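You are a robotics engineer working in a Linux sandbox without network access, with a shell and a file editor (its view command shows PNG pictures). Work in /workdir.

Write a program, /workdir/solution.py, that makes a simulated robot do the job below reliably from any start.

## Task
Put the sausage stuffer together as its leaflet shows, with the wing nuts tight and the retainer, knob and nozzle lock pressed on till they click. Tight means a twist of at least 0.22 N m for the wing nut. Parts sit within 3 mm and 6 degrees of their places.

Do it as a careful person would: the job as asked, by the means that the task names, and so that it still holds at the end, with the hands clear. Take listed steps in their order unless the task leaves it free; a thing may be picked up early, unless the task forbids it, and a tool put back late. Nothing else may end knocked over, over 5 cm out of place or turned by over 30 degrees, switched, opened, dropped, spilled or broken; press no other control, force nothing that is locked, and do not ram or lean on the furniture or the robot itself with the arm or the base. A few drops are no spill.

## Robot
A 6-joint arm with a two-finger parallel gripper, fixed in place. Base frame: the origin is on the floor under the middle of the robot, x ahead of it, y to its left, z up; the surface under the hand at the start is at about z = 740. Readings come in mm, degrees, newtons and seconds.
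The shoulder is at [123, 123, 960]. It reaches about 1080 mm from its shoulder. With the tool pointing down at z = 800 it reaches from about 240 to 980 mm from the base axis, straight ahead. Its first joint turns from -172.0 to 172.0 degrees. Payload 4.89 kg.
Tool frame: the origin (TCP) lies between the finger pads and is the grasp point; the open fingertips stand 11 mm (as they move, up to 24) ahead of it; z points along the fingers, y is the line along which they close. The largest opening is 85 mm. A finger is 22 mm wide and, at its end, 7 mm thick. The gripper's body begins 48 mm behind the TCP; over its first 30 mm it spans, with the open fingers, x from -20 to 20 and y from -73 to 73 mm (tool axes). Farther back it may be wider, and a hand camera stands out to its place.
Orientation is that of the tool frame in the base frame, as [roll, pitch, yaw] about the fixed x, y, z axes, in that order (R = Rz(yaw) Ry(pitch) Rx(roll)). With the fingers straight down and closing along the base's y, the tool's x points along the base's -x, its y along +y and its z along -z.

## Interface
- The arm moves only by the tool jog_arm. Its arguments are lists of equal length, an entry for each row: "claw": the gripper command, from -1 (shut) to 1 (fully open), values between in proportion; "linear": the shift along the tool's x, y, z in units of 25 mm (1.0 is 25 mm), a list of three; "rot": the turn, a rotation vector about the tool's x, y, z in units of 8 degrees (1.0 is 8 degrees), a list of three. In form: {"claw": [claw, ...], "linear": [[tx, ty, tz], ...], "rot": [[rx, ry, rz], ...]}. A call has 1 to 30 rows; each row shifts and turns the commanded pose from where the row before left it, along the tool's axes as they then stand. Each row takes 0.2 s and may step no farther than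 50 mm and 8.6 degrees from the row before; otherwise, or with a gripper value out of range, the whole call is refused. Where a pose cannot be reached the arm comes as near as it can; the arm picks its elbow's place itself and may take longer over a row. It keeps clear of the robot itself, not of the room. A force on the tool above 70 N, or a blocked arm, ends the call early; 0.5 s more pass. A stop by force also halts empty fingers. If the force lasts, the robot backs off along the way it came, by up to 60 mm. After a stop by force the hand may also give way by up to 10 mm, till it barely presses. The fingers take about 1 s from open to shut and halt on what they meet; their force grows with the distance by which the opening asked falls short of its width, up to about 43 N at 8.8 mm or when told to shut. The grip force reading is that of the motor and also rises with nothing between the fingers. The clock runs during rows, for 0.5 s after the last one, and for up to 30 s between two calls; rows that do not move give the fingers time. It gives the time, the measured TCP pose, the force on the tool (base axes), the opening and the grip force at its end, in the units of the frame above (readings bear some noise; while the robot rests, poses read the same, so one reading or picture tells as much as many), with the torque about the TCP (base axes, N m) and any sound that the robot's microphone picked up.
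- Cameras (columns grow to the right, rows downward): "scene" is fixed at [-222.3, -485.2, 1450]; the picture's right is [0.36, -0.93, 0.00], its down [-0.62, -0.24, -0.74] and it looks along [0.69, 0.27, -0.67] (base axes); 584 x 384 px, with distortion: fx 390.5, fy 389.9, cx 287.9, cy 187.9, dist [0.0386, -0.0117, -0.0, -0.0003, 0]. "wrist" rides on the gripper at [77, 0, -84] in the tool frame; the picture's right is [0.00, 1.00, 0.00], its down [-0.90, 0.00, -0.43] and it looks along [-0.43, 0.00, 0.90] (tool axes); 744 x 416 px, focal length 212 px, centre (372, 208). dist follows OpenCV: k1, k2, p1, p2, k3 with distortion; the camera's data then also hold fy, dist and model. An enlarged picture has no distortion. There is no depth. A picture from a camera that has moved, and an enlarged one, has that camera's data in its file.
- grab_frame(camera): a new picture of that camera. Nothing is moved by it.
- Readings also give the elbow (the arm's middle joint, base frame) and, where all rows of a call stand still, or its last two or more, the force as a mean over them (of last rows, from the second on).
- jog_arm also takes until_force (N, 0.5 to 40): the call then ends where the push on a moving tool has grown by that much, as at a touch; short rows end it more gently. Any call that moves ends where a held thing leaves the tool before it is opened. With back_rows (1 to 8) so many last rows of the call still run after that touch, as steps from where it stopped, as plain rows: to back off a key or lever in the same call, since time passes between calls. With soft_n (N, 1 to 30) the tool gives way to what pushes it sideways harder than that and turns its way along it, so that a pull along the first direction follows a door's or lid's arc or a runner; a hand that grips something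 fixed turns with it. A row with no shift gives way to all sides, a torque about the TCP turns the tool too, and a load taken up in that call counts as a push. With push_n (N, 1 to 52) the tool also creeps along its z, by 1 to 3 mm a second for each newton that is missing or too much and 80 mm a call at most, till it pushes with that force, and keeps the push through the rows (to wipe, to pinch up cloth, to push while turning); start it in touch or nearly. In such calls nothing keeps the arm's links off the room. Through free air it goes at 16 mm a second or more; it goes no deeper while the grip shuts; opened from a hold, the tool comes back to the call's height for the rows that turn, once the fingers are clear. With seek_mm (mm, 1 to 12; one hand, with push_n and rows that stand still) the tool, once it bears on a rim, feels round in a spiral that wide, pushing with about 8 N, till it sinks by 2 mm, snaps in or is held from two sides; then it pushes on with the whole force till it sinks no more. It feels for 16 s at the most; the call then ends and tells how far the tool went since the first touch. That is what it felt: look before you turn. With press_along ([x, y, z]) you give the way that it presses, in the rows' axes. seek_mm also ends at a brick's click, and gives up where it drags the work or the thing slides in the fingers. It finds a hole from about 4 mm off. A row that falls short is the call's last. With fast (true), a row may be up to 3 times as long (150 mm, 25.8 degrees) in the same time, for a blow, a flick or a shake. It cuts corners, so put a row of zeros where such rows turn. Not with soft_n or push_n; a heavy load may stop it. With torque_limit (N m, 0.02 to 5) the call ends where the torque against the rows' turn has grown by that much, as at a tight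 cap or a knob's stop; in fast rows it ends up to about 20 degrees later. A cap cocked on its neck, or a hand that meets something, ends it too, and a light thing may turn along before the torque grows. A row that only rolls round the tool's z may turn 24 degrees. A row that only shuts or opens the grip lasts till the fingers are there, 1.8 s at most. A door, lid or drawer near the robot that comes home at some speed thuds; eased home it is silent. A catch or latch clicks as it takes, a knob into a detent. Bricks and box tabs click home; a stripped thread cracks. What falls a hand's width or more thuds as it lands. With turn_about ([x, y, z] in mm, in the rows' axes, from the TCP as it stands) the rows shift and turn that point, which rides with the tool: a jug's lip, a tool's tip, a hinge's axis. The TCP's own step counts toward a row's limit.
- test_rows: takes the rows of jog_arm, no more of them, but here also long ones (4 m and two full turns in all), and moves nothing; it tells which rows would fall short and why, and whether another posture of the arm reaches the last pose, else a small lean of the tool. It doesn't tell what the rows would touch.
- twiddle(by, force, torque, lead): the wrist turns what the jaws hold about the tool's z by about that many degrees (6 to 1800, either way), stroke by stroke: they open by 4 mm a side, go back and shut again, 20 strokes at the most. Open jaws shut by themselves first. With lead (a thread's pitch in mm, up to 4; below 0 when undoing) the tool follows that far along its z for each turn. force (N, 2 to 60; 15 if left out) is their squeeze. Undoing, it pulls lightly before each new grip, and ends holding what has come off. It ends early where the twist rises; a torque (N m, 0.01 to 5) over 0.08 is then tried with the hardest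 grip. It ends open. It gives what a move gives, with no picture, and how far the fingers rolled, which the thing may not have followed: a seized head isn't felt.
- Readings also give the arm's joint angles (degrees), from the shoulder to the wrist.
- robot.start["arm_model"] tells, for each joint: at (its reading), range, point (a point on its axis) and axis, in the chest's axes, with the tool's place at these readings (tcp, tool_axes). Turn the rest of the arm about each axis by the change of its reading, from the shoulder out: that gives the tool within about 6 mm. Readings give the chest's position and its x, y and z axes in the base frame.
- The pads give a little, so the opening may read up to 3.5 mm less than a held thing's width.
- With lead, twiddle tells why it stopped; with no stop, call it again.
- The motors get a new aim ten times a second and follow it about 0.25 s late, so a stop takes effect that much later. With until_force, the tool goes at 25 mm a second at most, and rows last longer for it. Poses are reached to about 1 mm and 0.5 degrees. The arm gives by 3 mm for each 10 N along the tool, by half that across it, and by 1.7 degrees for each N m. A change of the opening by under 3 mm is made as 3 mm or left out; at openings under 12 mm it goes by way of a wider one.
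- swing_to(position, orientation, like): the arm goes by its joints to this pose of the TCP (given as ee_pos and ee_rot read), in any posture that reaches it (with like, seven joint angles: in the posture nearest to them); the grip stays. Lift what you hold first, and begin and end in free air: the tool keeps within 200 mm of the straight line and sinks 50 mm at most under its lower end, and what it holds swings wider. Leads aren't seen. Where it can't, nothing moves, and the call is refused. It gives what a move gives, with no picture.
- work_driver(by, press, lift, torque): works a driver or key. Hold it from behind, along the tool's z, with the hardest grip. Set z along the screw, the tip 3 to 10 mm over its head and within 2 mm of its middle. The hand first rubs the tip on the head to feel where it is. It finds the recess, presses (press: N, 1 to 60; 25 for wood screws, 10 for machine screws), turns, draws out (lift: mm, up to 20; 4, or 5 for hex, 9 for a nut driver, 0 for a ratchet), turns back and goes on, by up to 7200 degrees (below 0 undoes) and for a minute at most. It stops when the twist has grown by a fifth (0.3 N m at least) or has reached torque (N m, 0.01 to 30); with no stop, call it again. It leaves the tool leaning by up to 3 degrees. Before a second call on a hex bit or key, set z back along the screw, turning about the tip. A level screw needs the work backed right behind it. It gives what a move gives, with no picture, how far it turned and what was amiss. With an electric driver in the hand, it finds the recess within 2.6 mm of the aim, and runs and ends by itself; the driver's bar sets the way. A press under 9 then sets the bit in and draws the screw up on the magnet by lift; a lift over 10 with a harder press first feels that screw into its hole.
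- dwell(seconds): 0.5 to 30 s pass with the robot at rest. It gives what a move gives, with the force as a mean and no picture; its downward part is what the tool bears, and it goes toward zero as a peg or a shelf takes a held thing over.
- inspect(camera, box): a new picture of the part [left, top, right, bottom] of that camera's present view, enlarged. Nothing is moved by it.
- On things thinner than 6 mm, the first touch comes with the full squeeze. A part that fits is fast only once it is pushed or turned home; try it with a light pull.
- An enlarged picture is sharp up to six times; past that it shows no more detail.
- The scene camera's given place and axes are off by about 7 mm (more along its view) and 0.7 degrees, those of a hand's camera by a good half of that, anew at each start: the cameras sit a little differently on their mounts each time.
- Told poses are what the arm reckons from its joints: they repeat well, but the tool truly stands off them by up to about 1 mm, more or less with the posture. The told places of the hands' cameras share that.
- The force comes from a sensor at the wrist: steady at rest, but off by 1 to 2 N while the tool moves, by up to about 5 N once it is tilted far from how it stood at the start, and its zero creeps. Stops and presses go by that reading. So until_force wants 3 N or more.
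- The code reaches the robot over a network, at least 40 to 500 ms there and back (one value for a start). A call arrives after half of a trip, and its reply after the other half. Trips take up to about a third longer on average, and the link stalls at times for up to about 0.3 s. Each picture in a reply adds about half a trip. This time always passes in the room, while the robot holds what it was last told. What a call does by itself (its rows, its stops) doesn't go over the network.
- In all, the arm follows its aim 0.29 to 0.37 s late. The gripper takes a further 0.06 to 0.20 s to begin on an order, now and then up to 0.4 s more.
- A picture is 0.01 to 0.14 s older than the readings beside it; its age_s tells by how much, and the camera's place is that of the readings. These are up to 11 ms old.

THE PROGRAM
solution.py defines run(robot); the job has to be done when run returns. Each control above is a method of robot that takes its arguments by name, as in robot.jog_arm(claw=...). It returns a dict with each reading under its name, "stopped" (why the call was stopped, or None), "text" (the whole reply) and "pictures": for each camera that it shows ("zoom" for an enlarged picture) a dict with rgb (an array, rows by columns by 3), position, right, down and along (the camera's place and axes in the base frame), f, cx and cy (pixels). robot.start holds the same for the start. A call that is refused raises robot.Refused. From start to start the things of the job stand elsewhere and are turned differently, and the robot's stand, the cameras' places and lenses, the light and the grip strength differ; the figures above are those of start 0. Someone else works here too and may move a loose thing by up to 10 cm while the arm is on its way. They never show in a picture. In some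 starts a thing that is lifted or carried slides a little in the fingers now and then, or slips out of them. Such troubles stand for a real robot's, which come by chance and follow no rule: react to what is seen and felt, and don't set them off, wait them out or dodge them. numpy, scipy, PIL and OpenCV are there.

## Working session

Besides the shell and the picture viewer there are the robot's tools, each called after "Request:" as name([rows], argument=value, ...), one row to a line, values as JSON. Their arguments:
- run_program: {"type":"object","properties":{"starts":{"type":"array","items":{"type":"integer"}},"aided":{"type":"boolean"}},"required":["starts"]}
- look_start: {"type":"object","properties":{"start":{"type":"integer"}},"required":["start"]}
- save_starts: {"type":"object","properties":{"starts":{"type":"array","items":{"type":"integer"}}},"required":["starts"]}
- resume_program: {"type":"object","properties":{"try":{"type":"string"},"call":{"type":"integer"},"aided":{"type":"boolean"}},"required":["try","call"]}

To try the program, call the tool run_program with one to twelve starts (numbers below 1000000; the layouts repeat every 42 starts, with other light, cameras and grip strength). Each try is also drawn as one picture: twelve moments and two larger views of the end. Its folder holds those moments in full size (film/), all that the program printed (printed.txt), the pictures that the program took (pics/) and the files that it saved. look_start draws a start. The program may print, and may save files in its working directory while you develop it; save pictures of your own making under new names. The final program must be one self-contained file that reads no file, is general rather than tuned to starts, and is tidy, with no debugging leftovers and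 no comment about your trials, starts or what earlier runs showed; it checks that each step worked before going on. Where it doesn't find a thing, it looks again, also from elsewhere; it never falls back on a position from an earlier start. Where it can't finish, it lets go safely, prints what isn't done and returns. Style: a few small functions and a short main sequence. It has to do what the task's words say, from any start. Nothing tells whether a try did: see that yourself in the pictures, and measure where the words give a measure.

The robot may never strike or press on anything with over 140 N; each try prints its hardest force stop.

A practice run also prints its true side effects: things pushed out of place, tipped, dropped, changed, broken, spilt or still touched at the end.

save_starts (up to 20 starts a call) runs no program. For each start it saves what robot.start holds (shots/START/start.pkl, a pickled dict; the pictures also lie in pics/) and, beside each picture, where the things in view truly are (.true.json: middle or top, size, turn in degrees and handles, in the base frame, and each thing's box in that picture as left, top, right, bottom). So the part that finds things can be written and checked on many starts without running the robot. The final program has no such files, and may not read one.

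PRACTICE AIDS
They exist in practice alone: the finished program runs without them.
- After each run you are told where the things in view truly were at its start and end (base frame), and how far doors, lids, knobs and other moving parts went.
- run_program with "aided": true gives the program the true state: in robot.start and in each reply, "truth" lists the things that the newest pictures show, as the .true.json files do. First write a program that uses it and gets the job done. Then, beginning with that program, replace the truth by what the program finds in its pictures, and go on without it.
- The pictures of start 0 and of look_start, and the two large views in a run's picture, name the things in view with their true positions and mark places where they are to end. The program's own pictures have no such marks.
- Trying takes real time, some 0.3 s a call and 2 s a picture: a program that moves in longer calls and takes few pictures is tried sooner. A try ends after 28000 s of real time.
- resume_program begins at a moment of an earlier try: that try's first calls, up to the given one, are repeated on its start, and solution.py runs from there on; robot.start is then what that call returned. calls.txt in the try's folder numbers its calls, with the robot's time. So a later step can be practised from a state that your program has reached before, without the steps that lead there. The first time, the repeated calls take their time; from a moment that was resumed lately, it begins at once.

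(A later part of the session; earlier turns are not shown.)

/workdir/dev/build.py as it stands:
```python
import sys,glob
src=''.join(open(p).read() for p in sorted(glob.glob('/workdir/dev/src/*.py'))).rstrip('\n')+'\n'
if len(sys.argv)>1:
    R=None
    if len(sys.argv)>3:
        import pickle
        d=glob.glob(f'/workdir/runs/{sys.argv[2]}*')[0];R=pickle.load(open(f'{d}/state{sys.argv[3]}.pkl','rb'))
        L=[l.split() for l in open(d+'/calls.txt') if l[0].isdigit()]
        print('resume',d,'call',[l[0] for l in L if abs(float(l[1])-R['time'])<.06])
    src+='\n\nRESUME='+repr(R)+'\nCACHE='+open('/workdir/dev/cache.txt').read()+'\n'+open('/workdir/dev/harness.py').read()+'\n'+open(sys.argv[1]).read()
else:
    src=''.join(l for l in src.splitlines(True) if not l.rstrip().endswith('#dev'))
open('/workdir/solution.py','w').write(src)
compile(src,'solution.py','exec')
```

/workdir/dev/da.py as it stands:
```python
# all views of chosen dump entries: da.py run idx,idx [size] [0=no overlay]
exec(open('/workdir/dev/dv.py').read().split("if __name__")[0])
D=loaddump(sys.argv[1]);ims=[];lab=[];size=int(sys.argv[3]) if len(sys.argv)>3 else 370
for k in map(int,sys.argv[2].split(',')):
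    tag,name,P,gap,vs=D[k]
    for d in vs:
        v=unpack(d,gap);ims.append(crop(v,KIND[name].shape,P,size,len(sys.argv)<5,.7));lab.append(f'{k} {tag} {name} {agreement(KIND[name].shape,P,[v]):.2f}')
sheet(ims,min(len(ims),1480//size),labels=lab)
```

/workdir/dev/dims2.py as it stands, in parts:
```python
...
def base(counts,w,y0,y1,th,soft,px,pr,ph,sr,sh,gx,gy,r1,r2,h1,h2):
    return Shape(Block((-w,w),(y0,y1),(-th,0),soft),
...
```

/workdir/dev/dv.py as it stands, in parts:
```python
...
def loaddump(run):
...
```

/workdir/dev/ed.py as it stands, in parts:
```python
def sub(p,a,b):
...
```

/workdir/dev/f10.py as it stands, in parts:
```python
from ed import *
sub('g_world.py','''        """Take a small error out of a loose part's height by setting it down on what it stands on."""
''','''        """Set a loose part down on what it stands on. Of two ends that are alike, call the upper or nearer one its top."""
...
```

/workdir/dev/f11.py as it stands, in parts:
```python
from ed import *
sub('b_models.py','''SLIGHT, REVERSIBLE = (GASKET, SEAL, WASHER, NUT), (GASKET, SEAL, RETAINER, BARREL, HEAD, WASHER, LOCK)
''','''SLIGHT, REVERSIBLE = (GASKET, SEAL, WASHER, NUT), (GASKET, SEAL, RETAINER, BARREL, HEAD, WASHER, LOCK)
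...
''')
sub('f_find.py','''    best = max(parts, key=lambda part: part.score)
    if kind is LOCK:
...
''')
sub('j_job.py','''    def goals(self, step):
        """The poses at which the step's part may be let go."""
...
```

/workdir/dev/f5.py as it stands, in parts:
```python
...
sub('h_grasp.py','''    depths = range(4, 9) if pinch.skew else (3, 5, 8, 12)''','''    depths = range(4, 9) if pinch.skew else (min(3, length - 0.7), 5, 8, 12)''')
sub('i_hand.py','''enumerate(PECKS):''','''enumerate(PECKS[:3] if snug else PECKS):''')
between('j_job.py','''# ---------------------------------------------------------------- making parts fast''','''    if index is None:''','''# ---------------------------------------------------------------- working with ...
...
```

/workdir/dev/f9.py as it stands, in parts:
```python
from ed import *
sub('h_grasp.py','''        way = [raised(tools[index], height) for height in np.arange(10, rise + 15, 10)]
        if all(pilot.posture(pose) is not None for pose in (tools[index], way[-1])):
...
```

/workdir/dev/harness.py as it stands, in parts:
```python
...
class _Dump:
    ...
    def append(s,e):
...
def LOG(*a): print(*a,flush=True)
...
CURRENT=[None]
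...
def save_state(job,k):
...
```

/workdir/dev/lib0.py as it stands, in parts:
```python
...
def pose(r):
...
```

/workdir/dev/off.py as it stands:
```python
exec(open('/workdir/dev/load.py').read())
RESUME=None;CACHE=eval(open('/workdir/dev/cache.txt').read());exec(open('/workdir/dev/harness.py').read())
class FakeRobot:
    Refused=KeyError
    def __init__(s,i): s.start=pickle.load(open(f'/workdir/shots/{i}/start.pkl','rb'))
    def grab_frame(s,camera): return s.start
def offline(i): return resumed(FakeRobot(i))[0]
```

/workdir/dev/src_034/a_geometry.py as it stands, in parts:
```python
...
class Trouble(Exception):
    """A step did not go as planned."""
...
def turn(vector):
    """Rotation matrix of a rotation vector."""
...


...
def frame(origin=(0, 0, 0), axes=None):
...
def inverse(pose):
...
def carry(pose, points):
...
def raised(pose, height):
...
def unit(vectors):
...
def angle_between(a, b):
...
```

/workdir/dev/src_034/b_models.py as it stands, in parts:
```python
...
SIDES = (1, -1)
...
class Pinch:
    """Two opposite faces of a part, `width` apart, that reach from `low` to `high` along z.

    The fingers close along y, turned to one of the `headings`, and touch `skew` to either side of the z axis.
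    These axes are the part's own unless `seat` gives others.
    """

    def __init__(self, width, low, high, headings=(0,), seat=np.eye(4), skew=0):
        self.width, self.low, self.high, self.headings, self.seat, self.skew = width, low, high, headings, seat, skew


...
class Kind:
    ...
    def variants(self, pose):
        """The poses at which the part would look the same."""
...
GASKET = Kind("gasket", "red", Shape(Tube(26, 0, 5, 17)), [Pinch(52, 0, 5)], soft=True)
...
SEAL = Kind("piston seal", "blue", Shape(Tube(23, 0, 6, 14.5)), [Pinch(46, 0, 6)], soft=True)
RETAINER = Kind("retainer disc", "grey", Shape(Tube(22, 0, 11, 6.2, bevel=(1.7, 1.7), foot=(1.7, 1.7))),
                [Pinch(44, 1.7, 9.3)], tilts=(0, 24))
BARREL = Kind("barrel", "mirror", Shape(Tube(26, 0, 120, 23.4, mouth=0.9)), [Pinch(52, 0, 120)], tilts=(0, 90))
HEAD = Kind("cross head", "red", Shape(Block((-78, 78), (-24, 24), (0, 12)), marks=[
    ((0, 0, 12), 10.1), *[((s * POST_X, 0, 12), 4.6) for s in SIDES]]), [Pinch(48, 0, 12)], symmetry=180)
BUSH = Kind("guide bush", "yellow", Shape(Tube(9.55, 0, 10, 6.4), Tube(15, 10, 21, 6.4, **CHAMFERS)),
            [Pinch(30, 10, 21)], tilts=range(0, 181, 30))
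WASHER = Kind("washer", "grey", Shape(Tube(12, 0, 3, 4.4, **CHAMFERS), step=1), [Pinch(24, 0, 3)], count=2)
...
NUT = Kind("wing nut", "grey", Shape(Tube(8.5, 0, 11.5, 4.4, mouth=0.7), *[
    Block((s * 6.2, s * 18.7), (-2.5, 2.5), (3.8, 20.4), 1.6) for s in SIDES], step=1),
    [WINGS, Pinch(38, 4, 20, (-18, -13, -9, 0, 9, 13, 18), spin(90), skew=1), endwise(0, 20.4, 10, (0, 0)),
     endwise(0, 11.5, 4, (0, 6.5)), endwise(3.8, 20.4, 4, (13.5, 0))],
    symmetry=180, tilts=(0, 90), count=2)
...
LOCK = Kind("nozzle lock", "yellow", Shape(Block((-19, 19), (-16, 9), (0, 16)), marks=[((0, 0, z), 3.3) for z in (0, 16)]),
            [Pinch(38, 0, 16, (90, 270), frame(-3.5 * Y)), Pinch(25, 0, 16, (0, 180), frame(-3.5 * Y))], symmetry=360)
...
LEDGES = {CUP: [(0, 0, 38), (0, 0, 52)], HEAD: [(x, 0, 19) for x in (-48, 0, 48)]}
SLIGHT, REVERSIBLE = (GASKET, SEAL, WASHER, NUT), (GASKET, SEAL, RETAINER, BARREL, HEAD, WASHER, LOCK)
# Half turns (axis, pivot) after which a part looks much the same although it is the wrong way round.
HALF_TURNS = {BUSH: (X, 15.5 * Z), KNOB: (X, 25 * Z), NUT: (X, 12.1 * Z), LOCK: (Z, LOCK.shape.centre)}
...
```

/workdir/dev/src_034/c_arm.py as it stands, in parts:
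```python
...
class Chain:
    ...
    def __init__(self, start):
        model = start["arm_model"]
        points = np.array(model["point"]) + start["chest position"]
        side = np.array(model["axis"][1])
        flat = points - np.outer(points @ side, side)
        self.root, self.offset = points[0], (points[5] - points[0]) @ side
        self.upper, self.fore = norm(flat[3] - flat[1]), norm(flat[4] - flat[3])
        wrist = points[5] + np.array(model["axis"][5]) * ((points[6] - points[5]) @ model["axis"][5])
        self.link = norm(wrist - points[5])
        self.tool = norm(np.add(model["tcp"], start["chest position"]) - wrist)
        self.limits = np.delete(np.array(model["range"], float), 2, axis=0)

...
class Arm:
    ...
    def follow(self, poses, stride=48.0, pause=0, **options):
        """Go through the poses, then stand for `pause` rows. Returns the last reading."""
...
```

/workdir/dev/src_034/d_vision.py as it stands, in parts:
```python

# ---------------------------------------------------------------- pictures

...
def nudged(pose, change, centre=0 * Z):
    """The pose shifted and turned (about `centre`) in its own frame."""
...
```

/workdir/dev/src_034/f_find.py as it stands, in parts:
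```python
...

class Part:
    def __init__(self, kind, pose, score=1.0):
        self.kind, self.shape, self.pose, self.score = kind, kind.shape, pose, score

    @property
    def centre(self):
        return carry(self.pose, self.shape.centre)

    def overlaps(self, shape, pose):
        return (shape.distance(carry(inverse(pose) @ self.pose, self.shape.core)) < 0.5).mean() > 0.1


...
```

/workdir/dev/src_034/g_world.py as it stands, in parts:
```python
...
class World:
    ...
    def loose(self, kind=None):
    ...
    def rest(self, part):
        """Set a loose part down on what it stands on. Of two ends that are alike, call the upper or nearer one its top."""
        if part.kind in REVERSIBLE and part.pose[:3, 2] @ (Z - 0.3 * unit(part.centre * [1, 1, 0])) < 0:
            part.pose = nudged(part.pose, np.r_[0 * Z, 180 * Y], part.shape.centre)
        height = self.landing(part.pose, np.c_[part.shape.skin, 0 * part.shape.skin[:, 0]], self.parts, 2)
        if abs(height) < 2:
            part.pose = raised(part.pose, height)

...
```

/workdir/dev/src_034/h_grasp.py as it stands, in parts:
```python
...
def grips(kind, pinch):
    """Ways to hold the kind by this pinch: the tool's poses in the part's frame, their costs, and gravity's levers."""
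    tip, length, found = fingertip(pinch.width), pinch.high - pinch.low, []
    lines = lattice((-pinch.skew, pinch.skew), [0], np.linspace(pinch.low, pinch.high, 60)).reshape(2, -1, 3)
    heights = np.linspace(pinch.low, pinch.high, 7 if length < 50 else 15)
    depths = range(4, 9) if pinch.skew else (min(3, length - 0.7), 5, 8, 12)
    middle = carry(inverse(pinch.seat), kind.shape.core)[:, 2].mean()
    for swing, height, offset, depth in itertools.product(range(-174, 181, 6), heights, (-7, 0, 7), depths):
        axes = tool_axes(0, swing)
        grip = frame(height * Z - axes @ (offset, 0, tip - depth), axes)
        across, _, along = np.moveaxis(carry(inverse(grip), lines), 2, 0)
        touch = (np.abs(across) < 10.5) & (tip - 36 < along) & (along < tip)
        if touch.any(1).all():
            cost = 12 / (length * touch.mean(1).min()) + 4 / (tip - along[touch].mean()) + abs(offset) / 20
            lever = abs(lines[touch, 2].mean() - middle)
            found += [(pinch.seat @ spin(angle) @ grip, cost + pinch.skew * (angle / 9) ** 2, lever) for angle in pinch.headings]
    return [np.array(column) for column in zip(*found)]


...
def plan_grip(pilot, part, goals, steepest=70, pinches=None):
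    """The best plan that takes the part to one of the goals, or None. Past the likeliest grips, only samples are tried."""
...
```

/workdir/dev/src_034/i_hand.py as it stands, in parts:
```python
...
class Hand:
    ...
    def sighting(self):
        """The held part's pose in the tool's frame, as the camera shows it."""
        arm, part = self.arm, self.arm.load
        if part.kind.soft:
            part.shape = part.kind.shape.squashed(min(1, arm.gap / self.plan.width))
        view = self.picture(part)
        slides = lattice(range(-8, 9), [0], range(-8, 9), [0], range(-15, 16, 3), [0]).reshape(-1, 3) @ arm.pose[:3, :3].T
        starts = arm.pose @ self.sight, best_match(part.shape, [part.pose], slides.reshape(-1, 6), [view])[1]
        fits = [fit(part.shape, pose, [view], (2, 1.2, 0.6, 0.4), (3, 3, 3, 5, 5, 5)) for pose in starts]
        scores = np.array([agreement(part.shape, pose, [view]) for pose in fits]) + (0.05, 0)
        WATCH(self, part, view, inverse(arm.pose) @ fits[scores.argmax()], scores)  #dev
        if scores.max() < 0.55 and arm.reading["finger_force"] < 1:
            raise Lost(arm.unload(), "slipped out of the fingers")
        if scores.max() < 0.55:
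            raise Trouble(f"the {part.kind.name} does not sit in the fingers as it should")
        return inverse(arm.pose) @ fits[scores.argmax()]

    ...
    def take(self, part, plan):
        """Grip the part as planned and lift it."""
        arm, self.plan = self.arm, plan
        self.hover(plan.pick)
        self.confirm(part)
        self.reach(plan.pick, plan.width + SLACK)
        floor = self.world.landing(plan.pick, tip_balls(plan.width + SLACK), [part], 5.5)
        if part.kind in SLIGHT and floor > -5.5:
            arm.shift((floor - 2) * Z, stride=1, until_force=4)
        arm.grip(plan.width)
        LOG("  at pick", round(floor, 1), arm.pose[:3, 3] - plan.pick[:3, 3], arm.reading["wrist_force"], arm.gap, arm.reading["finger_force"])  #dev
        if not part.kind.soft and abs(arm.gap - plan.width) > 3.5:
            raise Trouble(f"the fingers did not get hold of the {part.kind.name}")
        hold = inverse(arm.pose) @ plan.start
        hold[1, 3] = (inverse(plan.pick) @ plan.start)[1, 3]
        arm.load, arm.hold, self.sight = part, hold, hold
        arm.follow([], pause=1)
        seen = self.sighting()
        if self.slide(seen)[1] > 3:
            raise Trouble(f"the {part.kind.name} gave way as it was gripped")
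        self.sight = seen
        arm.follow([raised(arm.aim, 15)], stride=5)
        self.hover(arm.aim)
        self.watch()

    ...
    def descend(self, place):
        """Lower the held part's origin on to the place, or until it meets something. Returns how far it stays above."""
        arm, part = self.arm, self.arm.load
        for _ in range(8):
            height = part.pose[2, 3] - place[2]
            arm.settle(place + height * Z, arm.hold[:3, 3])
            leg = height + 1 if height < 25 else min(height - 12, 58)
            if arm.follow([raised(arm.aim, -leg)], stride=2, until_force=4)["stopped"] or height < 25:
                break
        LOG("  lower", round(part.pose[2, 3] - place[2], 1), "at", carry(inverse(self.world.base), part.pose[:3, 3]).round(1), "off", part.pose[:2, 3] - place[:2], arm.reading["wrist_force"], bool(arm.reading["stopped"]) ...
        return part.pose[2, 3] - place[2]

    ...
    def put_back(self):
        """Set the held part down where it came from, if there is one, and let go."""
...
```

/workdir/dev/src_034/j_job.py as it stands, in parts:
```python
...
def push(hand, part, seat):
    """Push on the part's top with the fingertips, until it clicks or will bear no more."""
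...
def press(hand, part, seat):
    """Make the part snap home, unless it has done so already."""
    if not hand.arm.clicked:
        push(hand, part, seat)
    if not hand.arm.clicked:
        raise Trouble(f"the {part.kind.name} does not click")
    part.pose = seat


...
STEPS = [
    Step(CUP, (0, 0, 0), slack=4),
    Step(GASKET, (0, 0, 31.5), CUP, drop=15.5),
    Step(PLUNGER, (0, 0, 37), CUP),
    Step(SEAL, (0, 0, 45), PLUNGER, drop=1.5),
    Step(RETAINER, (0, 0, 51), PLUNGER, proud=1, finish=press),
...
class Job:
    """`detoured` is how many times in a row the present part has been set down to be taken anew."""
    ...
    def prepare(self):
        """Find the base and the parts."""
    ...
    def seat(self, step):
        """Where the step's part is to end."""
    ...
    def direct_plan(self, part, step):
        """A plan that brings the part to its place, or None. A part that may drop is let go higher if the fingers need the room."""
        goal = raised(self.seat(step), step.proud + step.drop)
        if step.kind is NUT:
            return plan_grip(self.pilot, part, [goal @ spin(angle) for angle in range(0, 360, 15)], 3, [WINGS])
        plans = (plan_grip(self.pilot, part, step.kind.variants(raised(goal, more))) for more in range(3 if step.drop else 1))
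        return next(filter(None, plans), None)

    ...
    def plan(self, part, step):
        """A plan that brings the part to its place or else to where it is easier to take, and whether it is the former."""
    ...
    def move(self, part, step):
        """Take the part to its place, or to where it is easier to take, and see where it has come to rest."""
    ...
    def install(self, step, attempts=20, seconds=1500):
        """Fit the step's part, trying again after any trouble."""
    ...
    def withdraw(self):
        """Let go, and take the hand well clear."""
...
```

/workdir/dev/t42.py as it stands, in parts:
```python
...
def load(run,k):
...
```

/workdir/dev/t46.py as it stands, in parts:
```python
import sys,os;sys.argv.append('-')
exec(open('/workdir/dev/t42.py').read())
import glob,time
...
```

```bash
cd /workdir/dev; cat t38.py; cat t39.py | head -30; sed -n '/== 16 /,$p' ../runs/033_start28/printed.txt | grep -E "lower|plan|slid" | cut -c1-120 | head -32; python3 da.py 034_start71 70,72,75 330
```

```text
# random drops: how often is there no plan
exec(open('/workdir/dev/off.py').read())
from scipy.spatial import ConvexHull
rng=np.random.default_rng(int(sys.argv[1]))
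def stable(kind):
    S=kind.shape;H=ConvexHull(S.skin);c=S.core.mean(0)
    if not kind.symmetry: c=c*[0,0,1]
    d=unit(rng.normal(size=3))
    for s in (.3,)*30+(.1,)*30+(.03,)*40+(.01,)*30:
        e=unit(d+s*rng.normal(size=3)*.3)
        if ((S.skin-c)@e).max()<((S.skin-c)@d).max(): d=e
    R=Rotation.align_vectors([-Z],[d])[0].as_matrix()
    if kind in REVERSIBLE and R[2,2]<0: R=R@turn(180*Y)
    return turn(rng.uniform(0,360)*Z)@R
def sample():
    global RESUME
    while True:
        st=rng.choice([2,9,10,17,6,7,15,18]);k=rng.integers(17)
        RESUME=pickle.load(open(f'/workdir/runs/030_start{st}/state{k}.pkl','rb'))
        job=offline(st);w=job.world;step=STEPS[k];part=w.loose(step.kind)[0]
        for _ in range(10):
            p=part.centre+(job.seat(step)[:3,3]-part.centre)*rng.uniform(0,1)+rng.normal(size=3)*30
            P=frame([*p[:2],0],stable(part.kind))@frame(-part.shape.centre);P=raised(P,748-carry(P,part.shape.skin)[:,2].min())
            sk=np.c_[part.shape.skin,0*part.shape.skin[:,0]]
            h=w.landing(P,sk,[part],10)
            if h>9.5: continue
            P=raised(P,h+.3);low=carry(P,part.shape.skin)[:,2].min()
            if w.gaps(np.array([[*p[:2],low]]),0.,[part])[0]>1.5: continue
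            return st,k,P
def setup(st,k,P):
    global RESUME
    RESUME=pickle.load(open(f'/workdir/runs/030_start{st}/state{k}.pkl','rb'))
    job=offline(st);step=STEPS[k];part=job.world.loose(step.kind)[0];part.pose=P;return job,step,part
if __name__=='__main__' and sys.argv[2]!='-':
  out=[];t0=time.time()
  while time.time()-t0<float(sys.argv[2]):
    st,k,P=sample();job,step,part=setup(st,k,P);t=time.time()
    try: pl,d=job.plan(part,step);r=(round(pl.cost,1),d)
    except Trouble: r=None
    print(st,k,part.kind.name,carry(inverse(job.world.base),part.centre).round(),round(angle_between(P[:3,2],Z)),r,round(time.time()-t,1),flush=True)
    out.append((st,k,P,r));pickle.dump(out,open(f'drops{sys.argv[1]}.pkl','wb'))
sys_argv=__import__('sys').argv;files=sys_argv[1:];sys_argv[1:]=['0','-']
exec(open('/workdir/dev/t38.py').read())
exec(open('/workdir/dev/dv.py').read().split("if __name__")[0].split('\n',1)[1])
cases=[c for f in files for c in pickle.load(open(f,'rb')) if c[3] is None and c[1] not in (6,14) and (c[1] not in (8,9) or abs(carry(inverse(setup(*c[:3])[0].world.base),c[2][:3,3])[0])<100)]
if '1' in files[0]: cases.insert(0,(12,11,loaddump('030_start12')[146][2],None))
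for st,k,P,r in cases:
    job,step,part=setup(st,k,P);log=[];t0=time.time()
    print(st,k,part.kind.name,carry(inverse(job.world.base),part.centre).round(),round(angle_between(P[:3,2],Z)),end=' ')
    for n in range(4):
        try: pl,d=job.plan(part,step);log.append(f'plan {pl.cost:.1f} {d} w{pl.width}');break
        except Cornered:
            try: tool,stroke=shove_plan(job.pilot,part)
            except Trouble: log.append('NO SHOVE');break
            part.pose=frame(stroke*.87)@part.pose
            part.pose=raised(part.pose,job.world.landing(part.pose,np.c_[part.shape.skin,0*part.shape.skin[:,0]],[part],16))
            log.append(f'shove->{carry(inverse(job.world.base),part.centre).round()}')
    print(log,round(time.time()-t0),flush=True)
  plan True 4.4 w 12.4 tilt 46 origin in tool [16.76  0.   31.62]
     slid 0.6 [-1.6  0.   1.5] -4.0
     slid 0.1 [-0.2  0.   0.4] -0.1
     slid 0.1 [ 0.2  0.  -0.2] 1.0
  lower 22.1 at [ 82.3 -73.   22.1] off [-0.21 -0.25] [-0.2, 0.5, 1.9] True 11.8 None
     slid 0.1 [-0.  0.  0.] -0.8
  lower 22.1 at [ 81.3 -72.3  22.1] off [-0.01  0.05] [-0.6, 1.0, 2.0] True 11.8 None
  lower 22.1 at [ 82.1 -71.9  22.1] off [0.19 0.02] [-1.4, 0.0, 1.7] True 11.8 None
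  lower 22.2 at [ 83.1 -72.9  22.2] off [-0.21  0.02] [-0.6, 0.3, 1.0] True 11.8 None
  lower 22.2 at [ 82.6 -73.6  22.2] off [0.19 0.05] [-0.7, 0.3, 1.2] True 11.8 None
  lower 21.1 at [ 81.3 -74.7  21.1] off [-0.21  0.84] [-0.7, 1.4, 0.7] True 11.8 None
  lower 21.9 at [ 80.8 -73.7  21.9] off [-0.11  0.49] [-1.6, 0.4, 1.4] True 11.8 None
     slid 0.1 [-0.1  0.   0. ] -0.8
  lower 22.1 at [ 81.1 -71.4  22.1] off [-0.21 -0.45] [-0.8, 0.3, 2.0] True 11.8 None
  lower 22.1 at [ 81.7 -70.8  22.1] off [ 0.17 -0.17] [-1.0, -0.3, 1.8] True 11.8 None
  lower 22.3 at [ 83.5 -71.4  22.3] off [-0.53 -0.24] [-0.6, 0.6, 2.0] True 11.8 None
  lower 22.3 at [ 83.8 -72.1  22.3] off [ 0.01 -0.04] [-1.2, 0.4, 1.9] True 11.8 None
  lower 22.2 at [ 83.7 -73.5  22.2] off [0.11 0.33] [-0.6, 0.3, 1.4] True 11.8 None
  lower 22.1 at [ 83.1 -74.5  22.1] off [0.19 0.35] [-0.8, -0.5, 0.8] True 11.8 None
     slid 0.1 [-0.  0. -0.] -0.9
  lower 22.2 at [ 82.6 -75.5  22.2] off [-0.49  0.18] [-1.5, 0.7, 1.8] True 11.8 None
  lower 21.1 at [ 81.2 -75.3  21.1] off [-0.39  0.31] [0.4, 1.7, 1.6] True 11.8 None
  lower 20.4 at [ 79.7 -74.9  20.4] off [-0.32  1.11] [-1.4, 1.0, 0.4] True 11.8 None
  lower 22.2 at [ 80.4 -72.6  22.2] off [-0.13 -0.32] [-1.5, 1.2, 1.5] True 11.8 None
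  plan True 4.7 w 12.4 tilt 44 origin in tool [-16.76   0.    31.62]
     slid 0.8 [ 0.8  0.  -0.1] 0.4
     slid 0.1 [-0.1  0.   0.2] -0.2
     slid 0.3 [-0.3  0.   0.9] -0.1
  lower 20.7 at [ 81.9 -73.7  20.7] off [-0.43  0.56] [-1.0, 0.4, 0.7] True 11.8 None
     slid 0.3 [-0.3  0.   0.9] -0.2
  lower 21.5 at [ 81.6 -72.7  21.5] off [-0.43  0.06] [-1.3, 0.0, 1.7] True 11.8 None
  lower 22.0 at [ 82.1 -72.1  22. ] off [0.07 0.13] [-1.3, 1.0, 1.1] True 11.8 None
```

View /workdir/runs/034_start71/film.png

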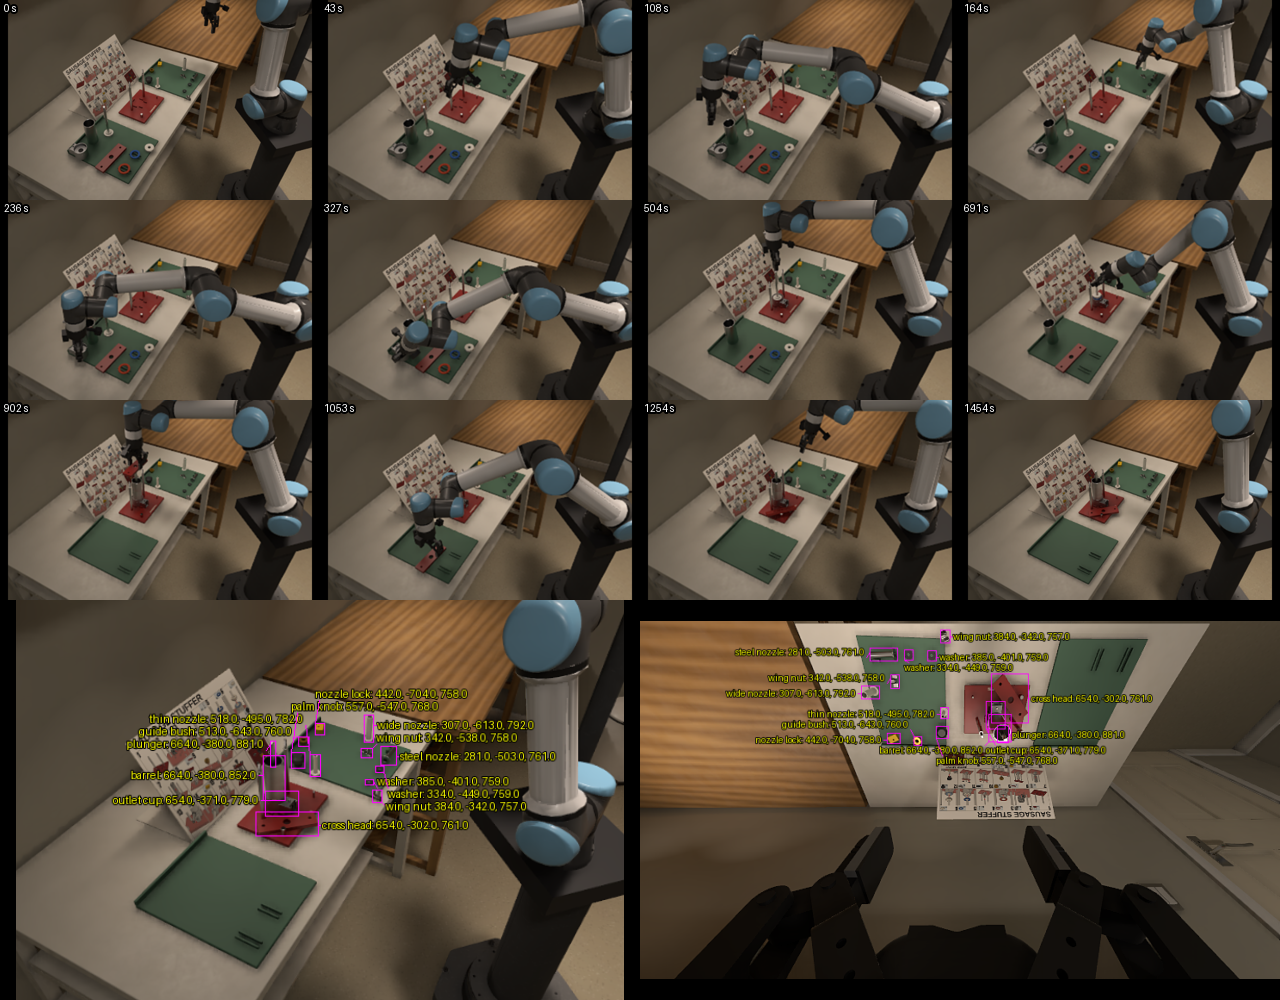

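```bash
cd /workdir/dev; cat > f12.py <<'EOF'
from ed import *
sub('b_models.py','''    These axes are the part's own unless `seat` gives others.
    """

    def __init__(self, width, low, high, headings=(0,), seat=np.eye(4), skew=0):
        self.width, self.low, self.high, self.headings, self.seat, self.skew = width, low, high, headings, seat, skew
''','''    These axes are the part's own unless `seat` gives others. A pinch with a `cost` is a makeshift.
    """

    def __init__(self, width, low, high, headings=(0,), seat=np.eye(4), skew=0, cost=0):
        self.width, self.low, self.high, self.headings = width, low, high, headings
        self.seat, self.skew, self.cost = seat, skew, cost
''')
sub('b_models.py','''for s in SIDES]]), [Pinch(48, 0, 12)], symmetry=180)
''','''for s in SIDES]]),
    [Pinch(48, 0, 12, seat=frame(x * X), cost=abs(x) / 10) for x in (0, 18, -18, 36, -36, 54, -54)], symmetry=180)
''')
sub('h_grasp.py','''            cost = 12 / (length''','''            cost = pinch.cost + 12 / (length''')
sub('f_find.py','''class Part:
    def __init__(self, kind, pose, score=1.0):
        self.kind, self.shape, self.pose, self.score = kind, kind.shape, pose, score
''','''class Part:
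    """One part of the kit. It is `reversible` as long as nothing tells its top from its underside."""

    def __init__(self, kind, pose, score=1.0):
        self.kind, self.shape, self.pose, self.score = kind, kind.shape, pose, score
        self.reversible = kind in REVERSIBLE
''')
sub('f_find.py','''    def overlaps(self''','''    def swap_ends(self):
        """Call its underside its top."""
        self.pose = nudged(self.pose, np.r_[0 * Z, 180 * Y], self.shape.centre)

    def overlaps(self''')
sub('g_world.py','''        if part.kind in REVERSIBLE and part.pose[:3, 2] @ (Z - 0.3 * unit(part.centre * [1, 1, 0])) < 0:
            part.pose = nudged(part.pose, np.r_[0 * Z, 180 * Y], part.shape.centre)
''','''        if part.reversible and part.pose[:3, 2] @ (Z - 0.3 * unit(part.centre * [1, 1, 0])) < 0:
            part.swap_ends()
''')
sub('j_job.py','''    """Make the part snap home, unless it has done so already."""
    if not hand.arm.clicked:
        push(hand, part, seat)
    if not hand.arm.clicked:
        raise Trouble(f"the {part.kind.name} does not click")
    part.pose = seat
''','''    """Make the part snap home. If it stays silent and its ends look alike, it is taken to be upside down."""
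    for _ in range(2):
        if not hand.arm.clicked:
            push(hand, part, seat)
    if not hand.arm.clicked:
        if part.kind in REVERSIBLE:
            part.swap_ends()
            part.reversible = False
        raise Trouble(f"the {part.kind.name} does not click")
    part.pose = seat
''')
sub('j_job.py','''        plans = (plan_grip(self.pilot, part, step.kind.variants(raised(goal, more))) for more in range(3 if step.drop else 1))
''','''        pinches = [pinch for pinch in step.kind.pinches if not pinch.cost]
        plans = (plan_grip(self.pilot, part, step.kind.variants(raised(goal, more)), pinches=pinches)
                 for more in range(3 if step.drop else 1))
''')
sub('i_hand.py','''        arm.follow([raised(arm.aim, 15)], stride=5)
''','''        if arm.follow([raised(arm.aim, 15)], stride=5, until_force=20)["stopped"]:
            raise Trouble(f"the {part.kind.name} does not come free")
''')
sub('i_hand.py','''        arm, part = self.arm, self.arm.load
        for _ in range(8):
''','''        arm, part = self.arm, self.arm.load
        force = 10 if part.kind in SLIDING else 4
        for _ in range(8):
''')
sub('i_hand.py','''stride=2, until_force=4)["stopped"] or height < 25:''','''stride=2, until_force=force)["stopped"] or height < 25:''')
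sub('b_models.py','''SLIGHT, REVERSIBLE = (GASKET, SEAL, WASHER, NUT), (GASKET, SEAL, RETAINER, BARREL, HEAD, WASHER, LOCK)
''','''SLIGHT = GASKET, SEAL, WASHER, NUT  # so low that the fingertips feel for what they lie on
SLIDING = BARREL, HEAD  # rub as they go into their places
REVERSIBLE = GASKET, SEAL, RETAINER, BARREL, HEAD, WASHER, LOCK  # look the same upside down
''')
EOF
python3 f12.py; cat > t47.py <<'EOF'
import sys,os;sys.argv.append('-')
exec(open('/workdir/dev/t42.py').read())
exec(open('/workdir/dev/dv.py').read().split("if __name__")[0].split('\n',1)[1])
def show(job,part,step,n=3):
    for _ in range(n):
        t=time.time()
        try: pl,d=job.plan(part,step)
        except Trouble as e: print('  ',e,round(time.time()-t));return
        print('   cost',round(pl.cost,1),d,'w',pl.width,'pick tilt',round(angle_between(pl.pick[:3,2],-Z)),'origin',(inverse(pl.pick)@pl.start)[:3,3].round(),'goal tilt',round(angle_between(pl.goal[:3,2],Z)),carry(inverse(job.world.base),pl.goal[:3,3]).round(),round(time.time()-t),flush=True)
        if d: return
        part.pose=pl.goal;job.detoured+=1
if sys.argv[1]=='h':
    D=loaddump('034_start71')
    job,step,part=load('034_start71',6);last=frame((654,-302,755.3+job.world.base[2,3]-755.3),turn(-3*Z))
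    for P in (D[71][2],D[73][2],last):
        job,step,part=load('034_start71',6);part.pose=P;print('head',carry(inverse(job.world.base),part.centre).round());show(job,part,step)
else:
    for run,k in (('034_start47',14),('034_start42',14),('034_start47',4),('034_start42',4),('034_start46',14)):
        job,step,part=load(run,k);part.pose=raised(job.seat(step),0 if k==14 else .5);part.swap_ends();part.reversible=False;print(run,k);show(job,part,step,4)
EOF
(OMP_NUM_THREADS=1 timeout 400 python3 t47.py h > o1.txt 2>&1 &  OMP_NUM_THREADS=1 timeout 400 python3 t47.py l > o2.txt 2>&1; wait); cat o1.txt o2.txt
```

```text
head [-70. -49.  16.]
   the cross head lies where it cannot be gripped 2
head [-57. -55.  15.]
   the cross head lies where it cannot be gripped 0
head [-48. -63.   6.]
   cost 7.5 False w 48 pick tilt 0 origin [-36.   0.  23.] goal tilt 0 [-203.  -91.   -6.] 1
   cost 2.6 True w 48 pick tilt 0 origin [ 0.  0. 24.] goal tilt 0 [ -0.   0. 157.] 0
034_start47 14
   cost 5.2 False w 38 pick tilt 42 origin [-12.   0.  12.] goal tilt 90 [213. -77.   3.] 1
   cost 5.3 True w 38 pick tilt 48 origin [-1. -0. 24.] goal tilt 0 [ -0. -43.  33.] 0
034_start42 14
   cost 5.2 False w 38 pick tilt 42 origin [-12.   0.  12.] goal tilt 90 [-208. -108.    3.] 0
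   cost 5.4 True w 38 pick tilt 48 origin [-1.  0. 24.] goal tilt 0 [  0. -42.  33.] 0
034_start47 4
   cost 6.0 False w 44 pick tilt 66 origin [ 2. -0. 12.] goal tilt 90 [-221.  -97.   16.] 1
   cost 5.6 True w 44 pick tilt 36 origin [11.  0. 20.] goal tilt 0 [-0. -1. 52.] 1
034_start42 4
   cost 5.8 False w 44 pick tilt 54 origin [ 3.  0. 14.] goal tilt 90 [-206.  -85.   16.] 1
   cost 5.8 True w 44 pick tilt 36 origin [11.  0. 20.] goal tilt 0 [-0. -0. 52.] 1
034_start46 14
   cost 5.2 False w 38 pick tilt 42 origin [-12.   0.  12.] goal tilt 90 [-221.  -79.    3.] 0
   cost 5.4 True w 38 pick tilt 48 origin [-1.  0. 24.] goal tilt 0 [ -0. -42.  33.] 0
```

```bash
cd /workdir/dev; cat > x_flip.py <<'EOF'
KEYS=__KEYS__
def run(robot):
    cv2.setNumThreads(1)
    global JOB
    which=KEYS[str(np.round(robot.start['pictures']['scene']['position']).astype(int).tolist())]
    def go(k):
        CURRENT[0]=STEPS[k].kind.name;save_state(job,k);LOG('==',k,STEPS[k].kind.name,job.arm.reading['time'],'cpu',round(time.process_time()));job.install(STEPS[k])
    def invert(kind):
        p=job.world.loose(kind)[0];job.world.rest(p);p.swap_ends();p.reversible=False
    try:
        JOB=job=Job(robot);job.prepare()
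        if which==1: go(0);invert(LOCK);go(14)
        elif which==2:
            go(0);go(2);invert(RETAINER);go(3);go(4)
        elif which==3:
            head=job.world.loose(HEAD)[0];all_=HEAD.pinches
            for k in (5,3):
                HEAD.pinches=all_[k:k+2];CURRENT[0]=HEAD.name;LOG('== offcentre',k)
                try: job.move(head,STEPS[6])
                except Trouble as e: LOG('Trying again:',e);job.hand.put_back()
            HEAD.pinches=all_
            for k in (0,6): go(k)
        else:
            for k in range(7): go(k)
        LOG('ALL DONE',job.arm.reading['time'])
    except Exception: traceback.print_exc()
    JOB.withdraw()
    LOG('\n'*3+' '*3000)
EOF
python3 - <<'EOF'
import pickle,numpy as np
K={}
for i in (1,2,3,4,10,15,17):
    s=pickle.load(open(f'/workdir/shots/{i}/start.pkl','rb'));K[str(np.round(s['pictures']['scene']['position']).astype(int).tolist())]=i
print(K);p='/workdir/dev/x_flip.py';t=open(p).read().replace('__KEYS__',repr(K));open(p,'w').write(t)
EOF
python3 build.py x_flip.py
sed -e 's/k=rng.integers(17)/k=rng.choice([6,6,14,13,12,7,5,4])/' t38.py > t48.py
(OMP_NUM_THREADS=1 nohup python3 t48.py 3 600 > o1.txt 2>&1 &) ; (OMP_NUM_THREADS=1 nohup python3 t48.py 4 600 > o2.txt 2>&1 &)
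```

```text
{'[771, 503, 1381]': 1, '[-346, -639, 1391]': 2, '[678, 398, 1726]': 3, '[592, 350, 1725]': 4, '[73, -584, 1597]': 10, '[-323, -492, 1439]': 15, '[-93, -528, 1491]': 17}
```

Request:
run_program(starts=[1,2,3,4,15,17], aided=true)

```text
start 1: the program ran to its end; ended at 1598 s after 1301 calls; force stops 3, the hardest at 70 N; side effects: none; picture: runs/035_start1/film.png
truly, at the start (base frame, mm): outlet cup middle [707.0, -191.0, 774.0], turned -135.0 degrees; gasket middle [742.0, 1.0, 760.0], turned -135.0 degrees; plunger middle [887.0, -117.0, 839.0], turned -110.0 degrees; piston seal middle [682.0, -59.0, 761.0], turned -135.0 degrees; barrel middle [829.0, -235.0, 810.0], turned -24.0 degrees; cross head middle [788.0, -102.0, 756.0], turned -135.0 degrees; guide bush middle [221.0, -465.0, 760.0], turned -64.0 degrees; washer middle [328.0, -399.0, 759.0], turned -135.0 degrees; washer middle [279.0, -448.0, 759.0], turned -135.0 degrees; steel nozzle middle [264.0, -523.0, 761.0], turned -123.0 degrees; wide nozzle middle [351.0, -730.0, 792.0], turned -41.0 degrees; thin nozzle middle [397.0, -529.0, 782.0], turned 9.0 degrees; retainer disc middle [570.0, -113.0, 755.0], turned 75.0 degrees; wing nut middle [521.0, -572.0, 758.0], turned -73.0 degrees; wing nut middle [381.0, -595.0, 758.0], turned -58.0 degrees; palm knob middle [476.0, -511.0, 768.0], turned -177.0 degrees
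truly, at the end (base frame, mm): outlet cup middle [559.0, -347.0, 786.0], turned -133.0 degrees; gasket middle [742.0, 1.0, 760.0], turned -135.0 degrees; plunger middle [887.0, -117.0, 839.0], turned -110.0 degrees; piston seal middle [682.0, -59.0, 761.0], turned -135.0 degrees; barrel middle [829.0, -235.0, 810.0], turned -24.0 degrees; cross head middle [788.0, -102.0, 756.0], turned -135.0 degrees; guide bush middle [221.0, -465.0, 760.0], turned -64.0 degrees; washer middle [328.0, -399.0, 759.0], turned -135.0 degrees; washer middle [279.0, -448.0, 759.0], turned -135.0 degrees; steel nozzle middle [264.0, -523.0, 761.0], turned -123.0 degrees; wide nozzle middle [351.0, -730.0, 792.0], turned -41.0 degrees; thin nozzle middle [397.0, -529.0, 782.0], turned 9.0 degrees; retainer disc middle [570.0, -113.0, 755.0], turned 75.0 degrees; wing nut middle [521.0, -572.0, 758.0], turned -73.0 degrees; wing nut middle [381.0, -595.0, 758.0], turned -58.0 degrees; palm knob middle [476.0, -511.0, 768.0], turned -177.0 degrees

start 2: the program ran to its end; ended at 1833 s after 1441 calls; force stops 0; side effects: none; picture: runs/035_start2/film.png
truly, at the start (base frame, mm): outlet cup middle [597.0, -137.0, 774.0], turned -135.0 degrees; gasket middle [631.0, 55.0, 760.0], turned -135.0 degrees; plunger middle [824.0, -101.0, 839.0], turned 52.0 degrees; piston seal middle [571.0, -6.0, 761.0], turned -135.0 degrees; barrel middle [693.0, -214.0, 810.0], turned -80.0 degrees; cross head middle [744.0, -15.0, 756.0], turned -126.0 degrees; guide bush middle [95.0, -419.0, 753.0], turned -126.0 degrees; washer middle [222.0, -363.0, 759.0], turned -135.0 degrees; washer middle [173.0, -413.0, 759.0], turned -135.0 degrees; steel nozzle middle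 [150.0, -521.0, 761.0], turned 77.0 degrees; wide nozzle middle [221.0, -647.0, 792.0], turned 179.0 degrees; thin nozzle middle [371.0, -479.0, 782.0], turned -78.0 degrees; retainer disc middle [513.0, -64.0, 755.0], turned -135.0 degrees; wing nut middle [225.0, -419.0, 758.0], turned -154.0 degrees; wing nut middle [281.0, -677.0, 758.0], turned 62.0 degrees; palm knob middle [324.0, -437.0, 768.0], turned -135.0 degrees
truly, at the end (base frame, mm): outlet cup middle [477.0, -336.0, 779.0], turned -134.0 degrees; gasket middle [631.0, 55.0, 760.0], turned -135.0 degrees; plunger middle [487.0, -346.0, 876.0], turned 63.0 degrees; piston seal middle [571.0, -6.0, 761.0], turned -135.0 degrees; barrel middle [693.0, -214.0, 810.0], turned -80.0 degrees; cross head middle [744.0, -15.0, 756.0], turned -126.0 degrees; guide bush middle [95.0, -419.0, 753.0], turned -126.0 degrees; washer middle [222.0, -363.0, 759.0], turned -135.0 degrees; washer middle [173.0, -413.0, 759.0], turned -135.0 degrees; steel nozzle middle [150.0, -521.0, 761.0], turned 77.0 degrees; wide nozzle middle [221.0, -647.0, 792.0], turned 179.0 degrees; thin nozzle middle [371.0, -479.0, 782.0], turned -78.0 degrees; retainer disc middle [513.0, -64.0, 755.0], turned -135.0 degrees; wing nut middle [225.0, -419.0, 758.0], turned -154.0 degrees; wing nut middle [281.0, -677.0, 758.0], turned 62.0 degrees; palm knob middle [324.0, -437.0, 768.0], turned -135.0 degrees

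start 3: the program ran to its end; ended at 1921 s after 1134 calls; force stops 0; side effects: none; picture: runs/035_start3/film.png
truly, at the start (base frame, mm): outlet cup middle [811.0, -73.0, 774.0], turned -132.0 degrees; gasket middle [835.0, 120.0, 760.0], turned -132.0 degrees; plunger middle [894.0, -148.0, 839.0], turned -132.0 degrees; piston seal middle [779.0, 57.0, 761.0], turned -132.0 degrees; barrel middle [979.0, -29.0, 810.0], turned 10.0 degrees; cross head middle [887.0, 20.0, 756.0], turned -132.0 degrees; guide bush middle [455.0, -553.0, 760.0], turned -160.0 degrees; washer middle [434.0, -293.0, 759.0], turned -135.0 degrees; washer middle [385.0, -342.0, 759.0], turned -135.0 degrees; steel nozzle middle [346.0, -390.0, 761.0], turned -100.0 degrees; wide nozzle middle [415.0, -668.0, 752.0], turned 132.0 degrees; thin nozzle middle [589.0, -459.0, 782.0], turned -130.0 degrees; retainer disc middle [714.0, 24.0, 755.0], turned 5.0 degrees; wing nut middle [531.0, -315.0, 748.0], turned 158.0 degrees; wing nut middle [241.0, -435.0, 750.0], turned 143.0 degrees; palm knob middle [544.0, -402.0, 768.0], turned -135.0 degrees
truly, at the end (base frame, mm): outlet cup middle [753.0, -55.0, 774.0], turned 0.0 degrees; gasket middle [835.0, 120.0, 760.0], turned -132.0 degrees; plunger middle [894.0, -148.0, 839.0], turned -132.0 degrees; piston seal middle [779.0, 57.0, 761.0], turned -132.0 degrees; barrel middle [979.0, -29.0, 810.0], turned 10.0 degrees; cross head middle [699.0, -276.0, 918.0], turned -135.0 degrees; guide bush middle [455.0, -553.0, 760.0], turned -160.0 degrees; washer middle [434.0, -293.0, 759.0], turned -135.0 degrees; washer middle [385.0, -342.0, 759.0], turned -135.0 degrees; steel nozzle middle [346.0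, -390.0, 761.0], turned -100.0 degrees; wide nozzle middle [415.0, -668.0, 752.0], turned 132.0 degrees; thin nozzle middle [589.0, -459.0, 782.0], turned -130.0 degrees; retainer disc middle [714.0, 24.0, 755.0], turned 5.0 degrees; wing nut middle [531.0, -315.0, 748.0], turned 158.0 degrees; wing nut middle [241.0, -435.0, 750.0], turned 143.0 degrees; palm knob middle [544.0, -402.0, 768.0], turned -135.0 degrees

start 4: the program ran to its end; ended at 872 s after 575 calls; force stops 0; side effects: none; picture: runs/035_start4/film.png
truly, at the start (base frame, mm): outlet cup middle [707.0, -120.0, 774.0], turned -135.0 degrees; gasket middle [742.0, 71.0, 760.0], turned -135.0 degrees; plunger middle [786.0, -199.0, 839.0], turned -135.0 degrees; piston seal middle [682.0, 11.0, 761.0], turned -135.0 degrees; barrel middle [908.0, -74.0, 810.0], turned -137.0 degrees; cross head middle [824.0, -93.0, 756.0], turned 134.0 degrees; guide bush middle [363.0, -578.0, 760.0], turned -73.0 degrees; washer middle [322.0, -313.0, 759.0], turned -134.0 degrees; washer middle [273.0, -363.0, 759.0], turned -134.0 degrees; steel nozzle middle [169.0, -450.0, 760.0], turned -35.0 degrees; wide nozzle middle [298.0, -675.0, 752.0], turned -58.0 degrees; thin nozzle middle [395.0, -384.0, 782.0], turned -57.0 degrees; retainer disc middle [594.0, 7.0, 752.0], turned 152.0 degrees; wing nut middle [424.0, -451.0, 758.0], turned 108.0 degrees; wing nut middle [232.0, -553.0, 748.0], turned -159.0 degrees; palm knob middle [507.0, -462.0, 768.0], turned 81.0 degrees
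truly, at the end (base frame, mm): outlet cup middle [583.0, -301.0, 779.0], turned -135.0 degrees; plunger middle [594.0, -310.0, 881.0], turned -130.0 degrees; barrel middle [594.0, -310.0, 852.0], turned -86.0 degrees; cross head middle [593.0, -311.0, 918.0], turned 45.0 degrees; guide bush middle [363.0, -578.0, 760.0], turned -73.0 degrees; washer middle [322.0, -313.0, 759.0], turned -134.0 degrees; washer middle [273.0, -363.0, 759.0], turned -134.0 degrees; steel nozzle middle [169.0, -450.0, 760.0], turned -35.0 degrees; wide nozzle middle [298.0, -675.0, 752.0], turned -58.0 degrees; thin nozzle middle [395.0, -384.0, 782.0], turned -57.0 degrees; wing nut middle [424.0, -451.0, 758.0], turned 108.0 degrees; wing nut middle [232.0, -553.0, 748.0], turned -159.0 degrees; palm knob middle [507.0, -462.0, 768.0], turned 81.0 degrees; nozzle lock middle [350.0, -501.0, 758.0], turned 126.0 degrees; stuffer base middle [576.0, -293.0, 841.0], turned -135.0 degrees; stuffer leaflet middle [745.0, -462.0, 873.0], turned -135.0 degrees

start 15: the program ran to its end; ended at 786 s after 592 calls; force stops 0; side effects: none; picture: runs/035_start15/film.png
truly, at the start (base frame, mm): outlet cup middle [778.0, -120.0, 774.0], turned -135.0 degrees; gasket middle [812.0, 71.0, 760.0], turned -135.0 degrees; plunger middle [857.0, -200.0, 839.0], turned -135.0 degrees; piston seal middle [752.0, 11.0, 761.0], turned -135.0 degrees; barrel middle [938.0, -86.0, 810.0], turned -89.0 degrees; cross head middle [858.0, -31.0, 756.0], turned -135.0 degrees; guide bush middle [388.0, -613.0, 760.0], turned -52.0 degrees; washer middle [399.0, -328.0, 759.0], turned -135.0 degrees; washer middle [349.0, -378.0, 759.0], turned -135.0 degrees; steel nozzle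 middle [337.0, -452.0, 761.0], turned 55.0 degrees; wide nozzle middle [370.0, -701.0, 752.0], turned -42.0 degrees; thin nozzle middle [565.0, -458.0, 782.0], turned 94.0 degrees; retainer disc middle [651.0, -14.0, 754.0], turned 28.0 degrees; wing nut middle [452.0, -381.0, 760.0], turned -135.0 degrees; wing nut middle [423.0, -448.0, 758.0], turned 38.0 degrees; palm knob middle [508.0, -438.0, 768.0], turned -135.0 degrees
truly, at the end (base frame, mm): outlet cup middle [654.0, -301.0, 779.0], turned -134.0 degrees; plunger middle [665.0, -311.0, 881.0], turned -140.0 degrees; barrel middle [665.0, -311.0, 852.0], turned 163.0 degrees; cross head middle [663.0, -311.0, 918.0], turned -135.0 degrees; guide bush middle [388.0, -613.0, 760.0], turned -52.0 degrees; washer middle [399.0, -328.0, 759.0], turned -135.0 degrees; washer middle [349.0, -378.0, 759.0], turned -135.0 degrees; steel nozzle middle [337.0, -452.0, 761.0], turned 55.0 degrees; wide nozzle middle [370.0, -701.0, 752.0], turned -42.0 degrees; thin nozzle middle [565.0, -458.0, 782.0], turned 94.0 degrees; wing nut middle [452.0, -381.0, 760.0], turned -135.0 degrees; wing nut middle [423.0, -448.0, 758.0], turned 38.0 degrees; palm knob middle [508.0, -438.0, 768.0], turned -135.0 degrees; nozzle lock middle [486.0, -493.0, 758.0], turned 21.0 degrees; stuffer base middle [646.0, -293.0, 841.0], turned -135.0 degrees; stuffer leaflet middle [804.0, -479.0, 873.0], turned -135.0 degrees

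start 17: the program ran to its end; ended at 1020 s after 570 calls; force stops 0; side effects: none; picture: runs/035_start17/film.png
truly, at the start (base frame, mm): outlet cup middle [785.0, -35.0, 774.0], turned -133.0 degrees; gasket middle [813.0, 157.0, 760.0], turned -133.0 degrees; plunger middle [868.0, -84.0, 839.0], turned -150.0 degrees; piston seal middle [755.0, 95.0, 761.0], turned -133.0 degrees; barrel middle [949.0, -23.0, 810.0], turned -87.0 degrees; cross head middle [863.0, 56.0, 756.0], turned -133.0 degrees; guide bush middle [457.0, -447.0, 760.0], turned -55.0 degrees; washer middle [399.0, -257.0, 759.0], turned -135.0 degrees; washer middle [349.0, -307.0, 759.0], turned -135.0 degrees; steel nozzle middle [290.0, -473.0, 756.0], turned -89.0 degrees; wide nozzle middle [302.0, -344.0, 792.0], turned -53.0 degrees; thin nozzle middle [461.0, -290.0, 782.0], turned -129.0 degrees; retainer disc middle [638.0, 36.0, 755.0], turned 43.0 degrees; wing nut middle [416.0, -349.0, 758.0], turned -11.0 degrees; wing nut middle [372.0, -411.0, 758.0], turned -24.0 degrees; palm knob middle [521.0, -280.0, 761.0], turned 135.0 degrees
truly, at the end (base frame, mm): outlet cup middle [654.0, -229.0, 779.0], turned -135.0 degrees; plunger middle [664.0, -240.0, 881.0], turned -149.0 degrees; barrel middle [664.0, -240.0, 852.0], turned -140.0 degrees; cross head middle [663.0, -240.0, 918.0], turned -135.0 degrees; guide bush middle [457.0, -447.0, 760.0], turned -55.0 degrees; washer middle [399.0, -257.0, 759.0], turned -135.0 degrees; washer middle [349.0, -307.0, 759.0], turned -135.0 degrees; steel nozzle middle [290.0, -473.0, 756.0], turned -89.0 degrees; wide nozzle middle [302.0, -344.0, 792.0], turned -53.0 degrees; thin nozzle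 middle [461.0, -290.0, 782.0], turned -129.0 degrees; wing nut middle [416.0, -349.0, 758.0], turned -11.0 degrees; wing nut middle [372.0, -411.0, 758.0], turned -24.0 degrees; palm knob middle [518.0, -277.0, 761.0], turned 132.0 degrees; nozzle lock middle [432.0, -530.0, 758.0], turned 180.0 degrees; stuffer base middle [646.0, -222.0, 841.0], turned -135.0 degrees; stuffer leaflet middle [817.0, -402.0, 873.0], turned -134.0 degrees
```

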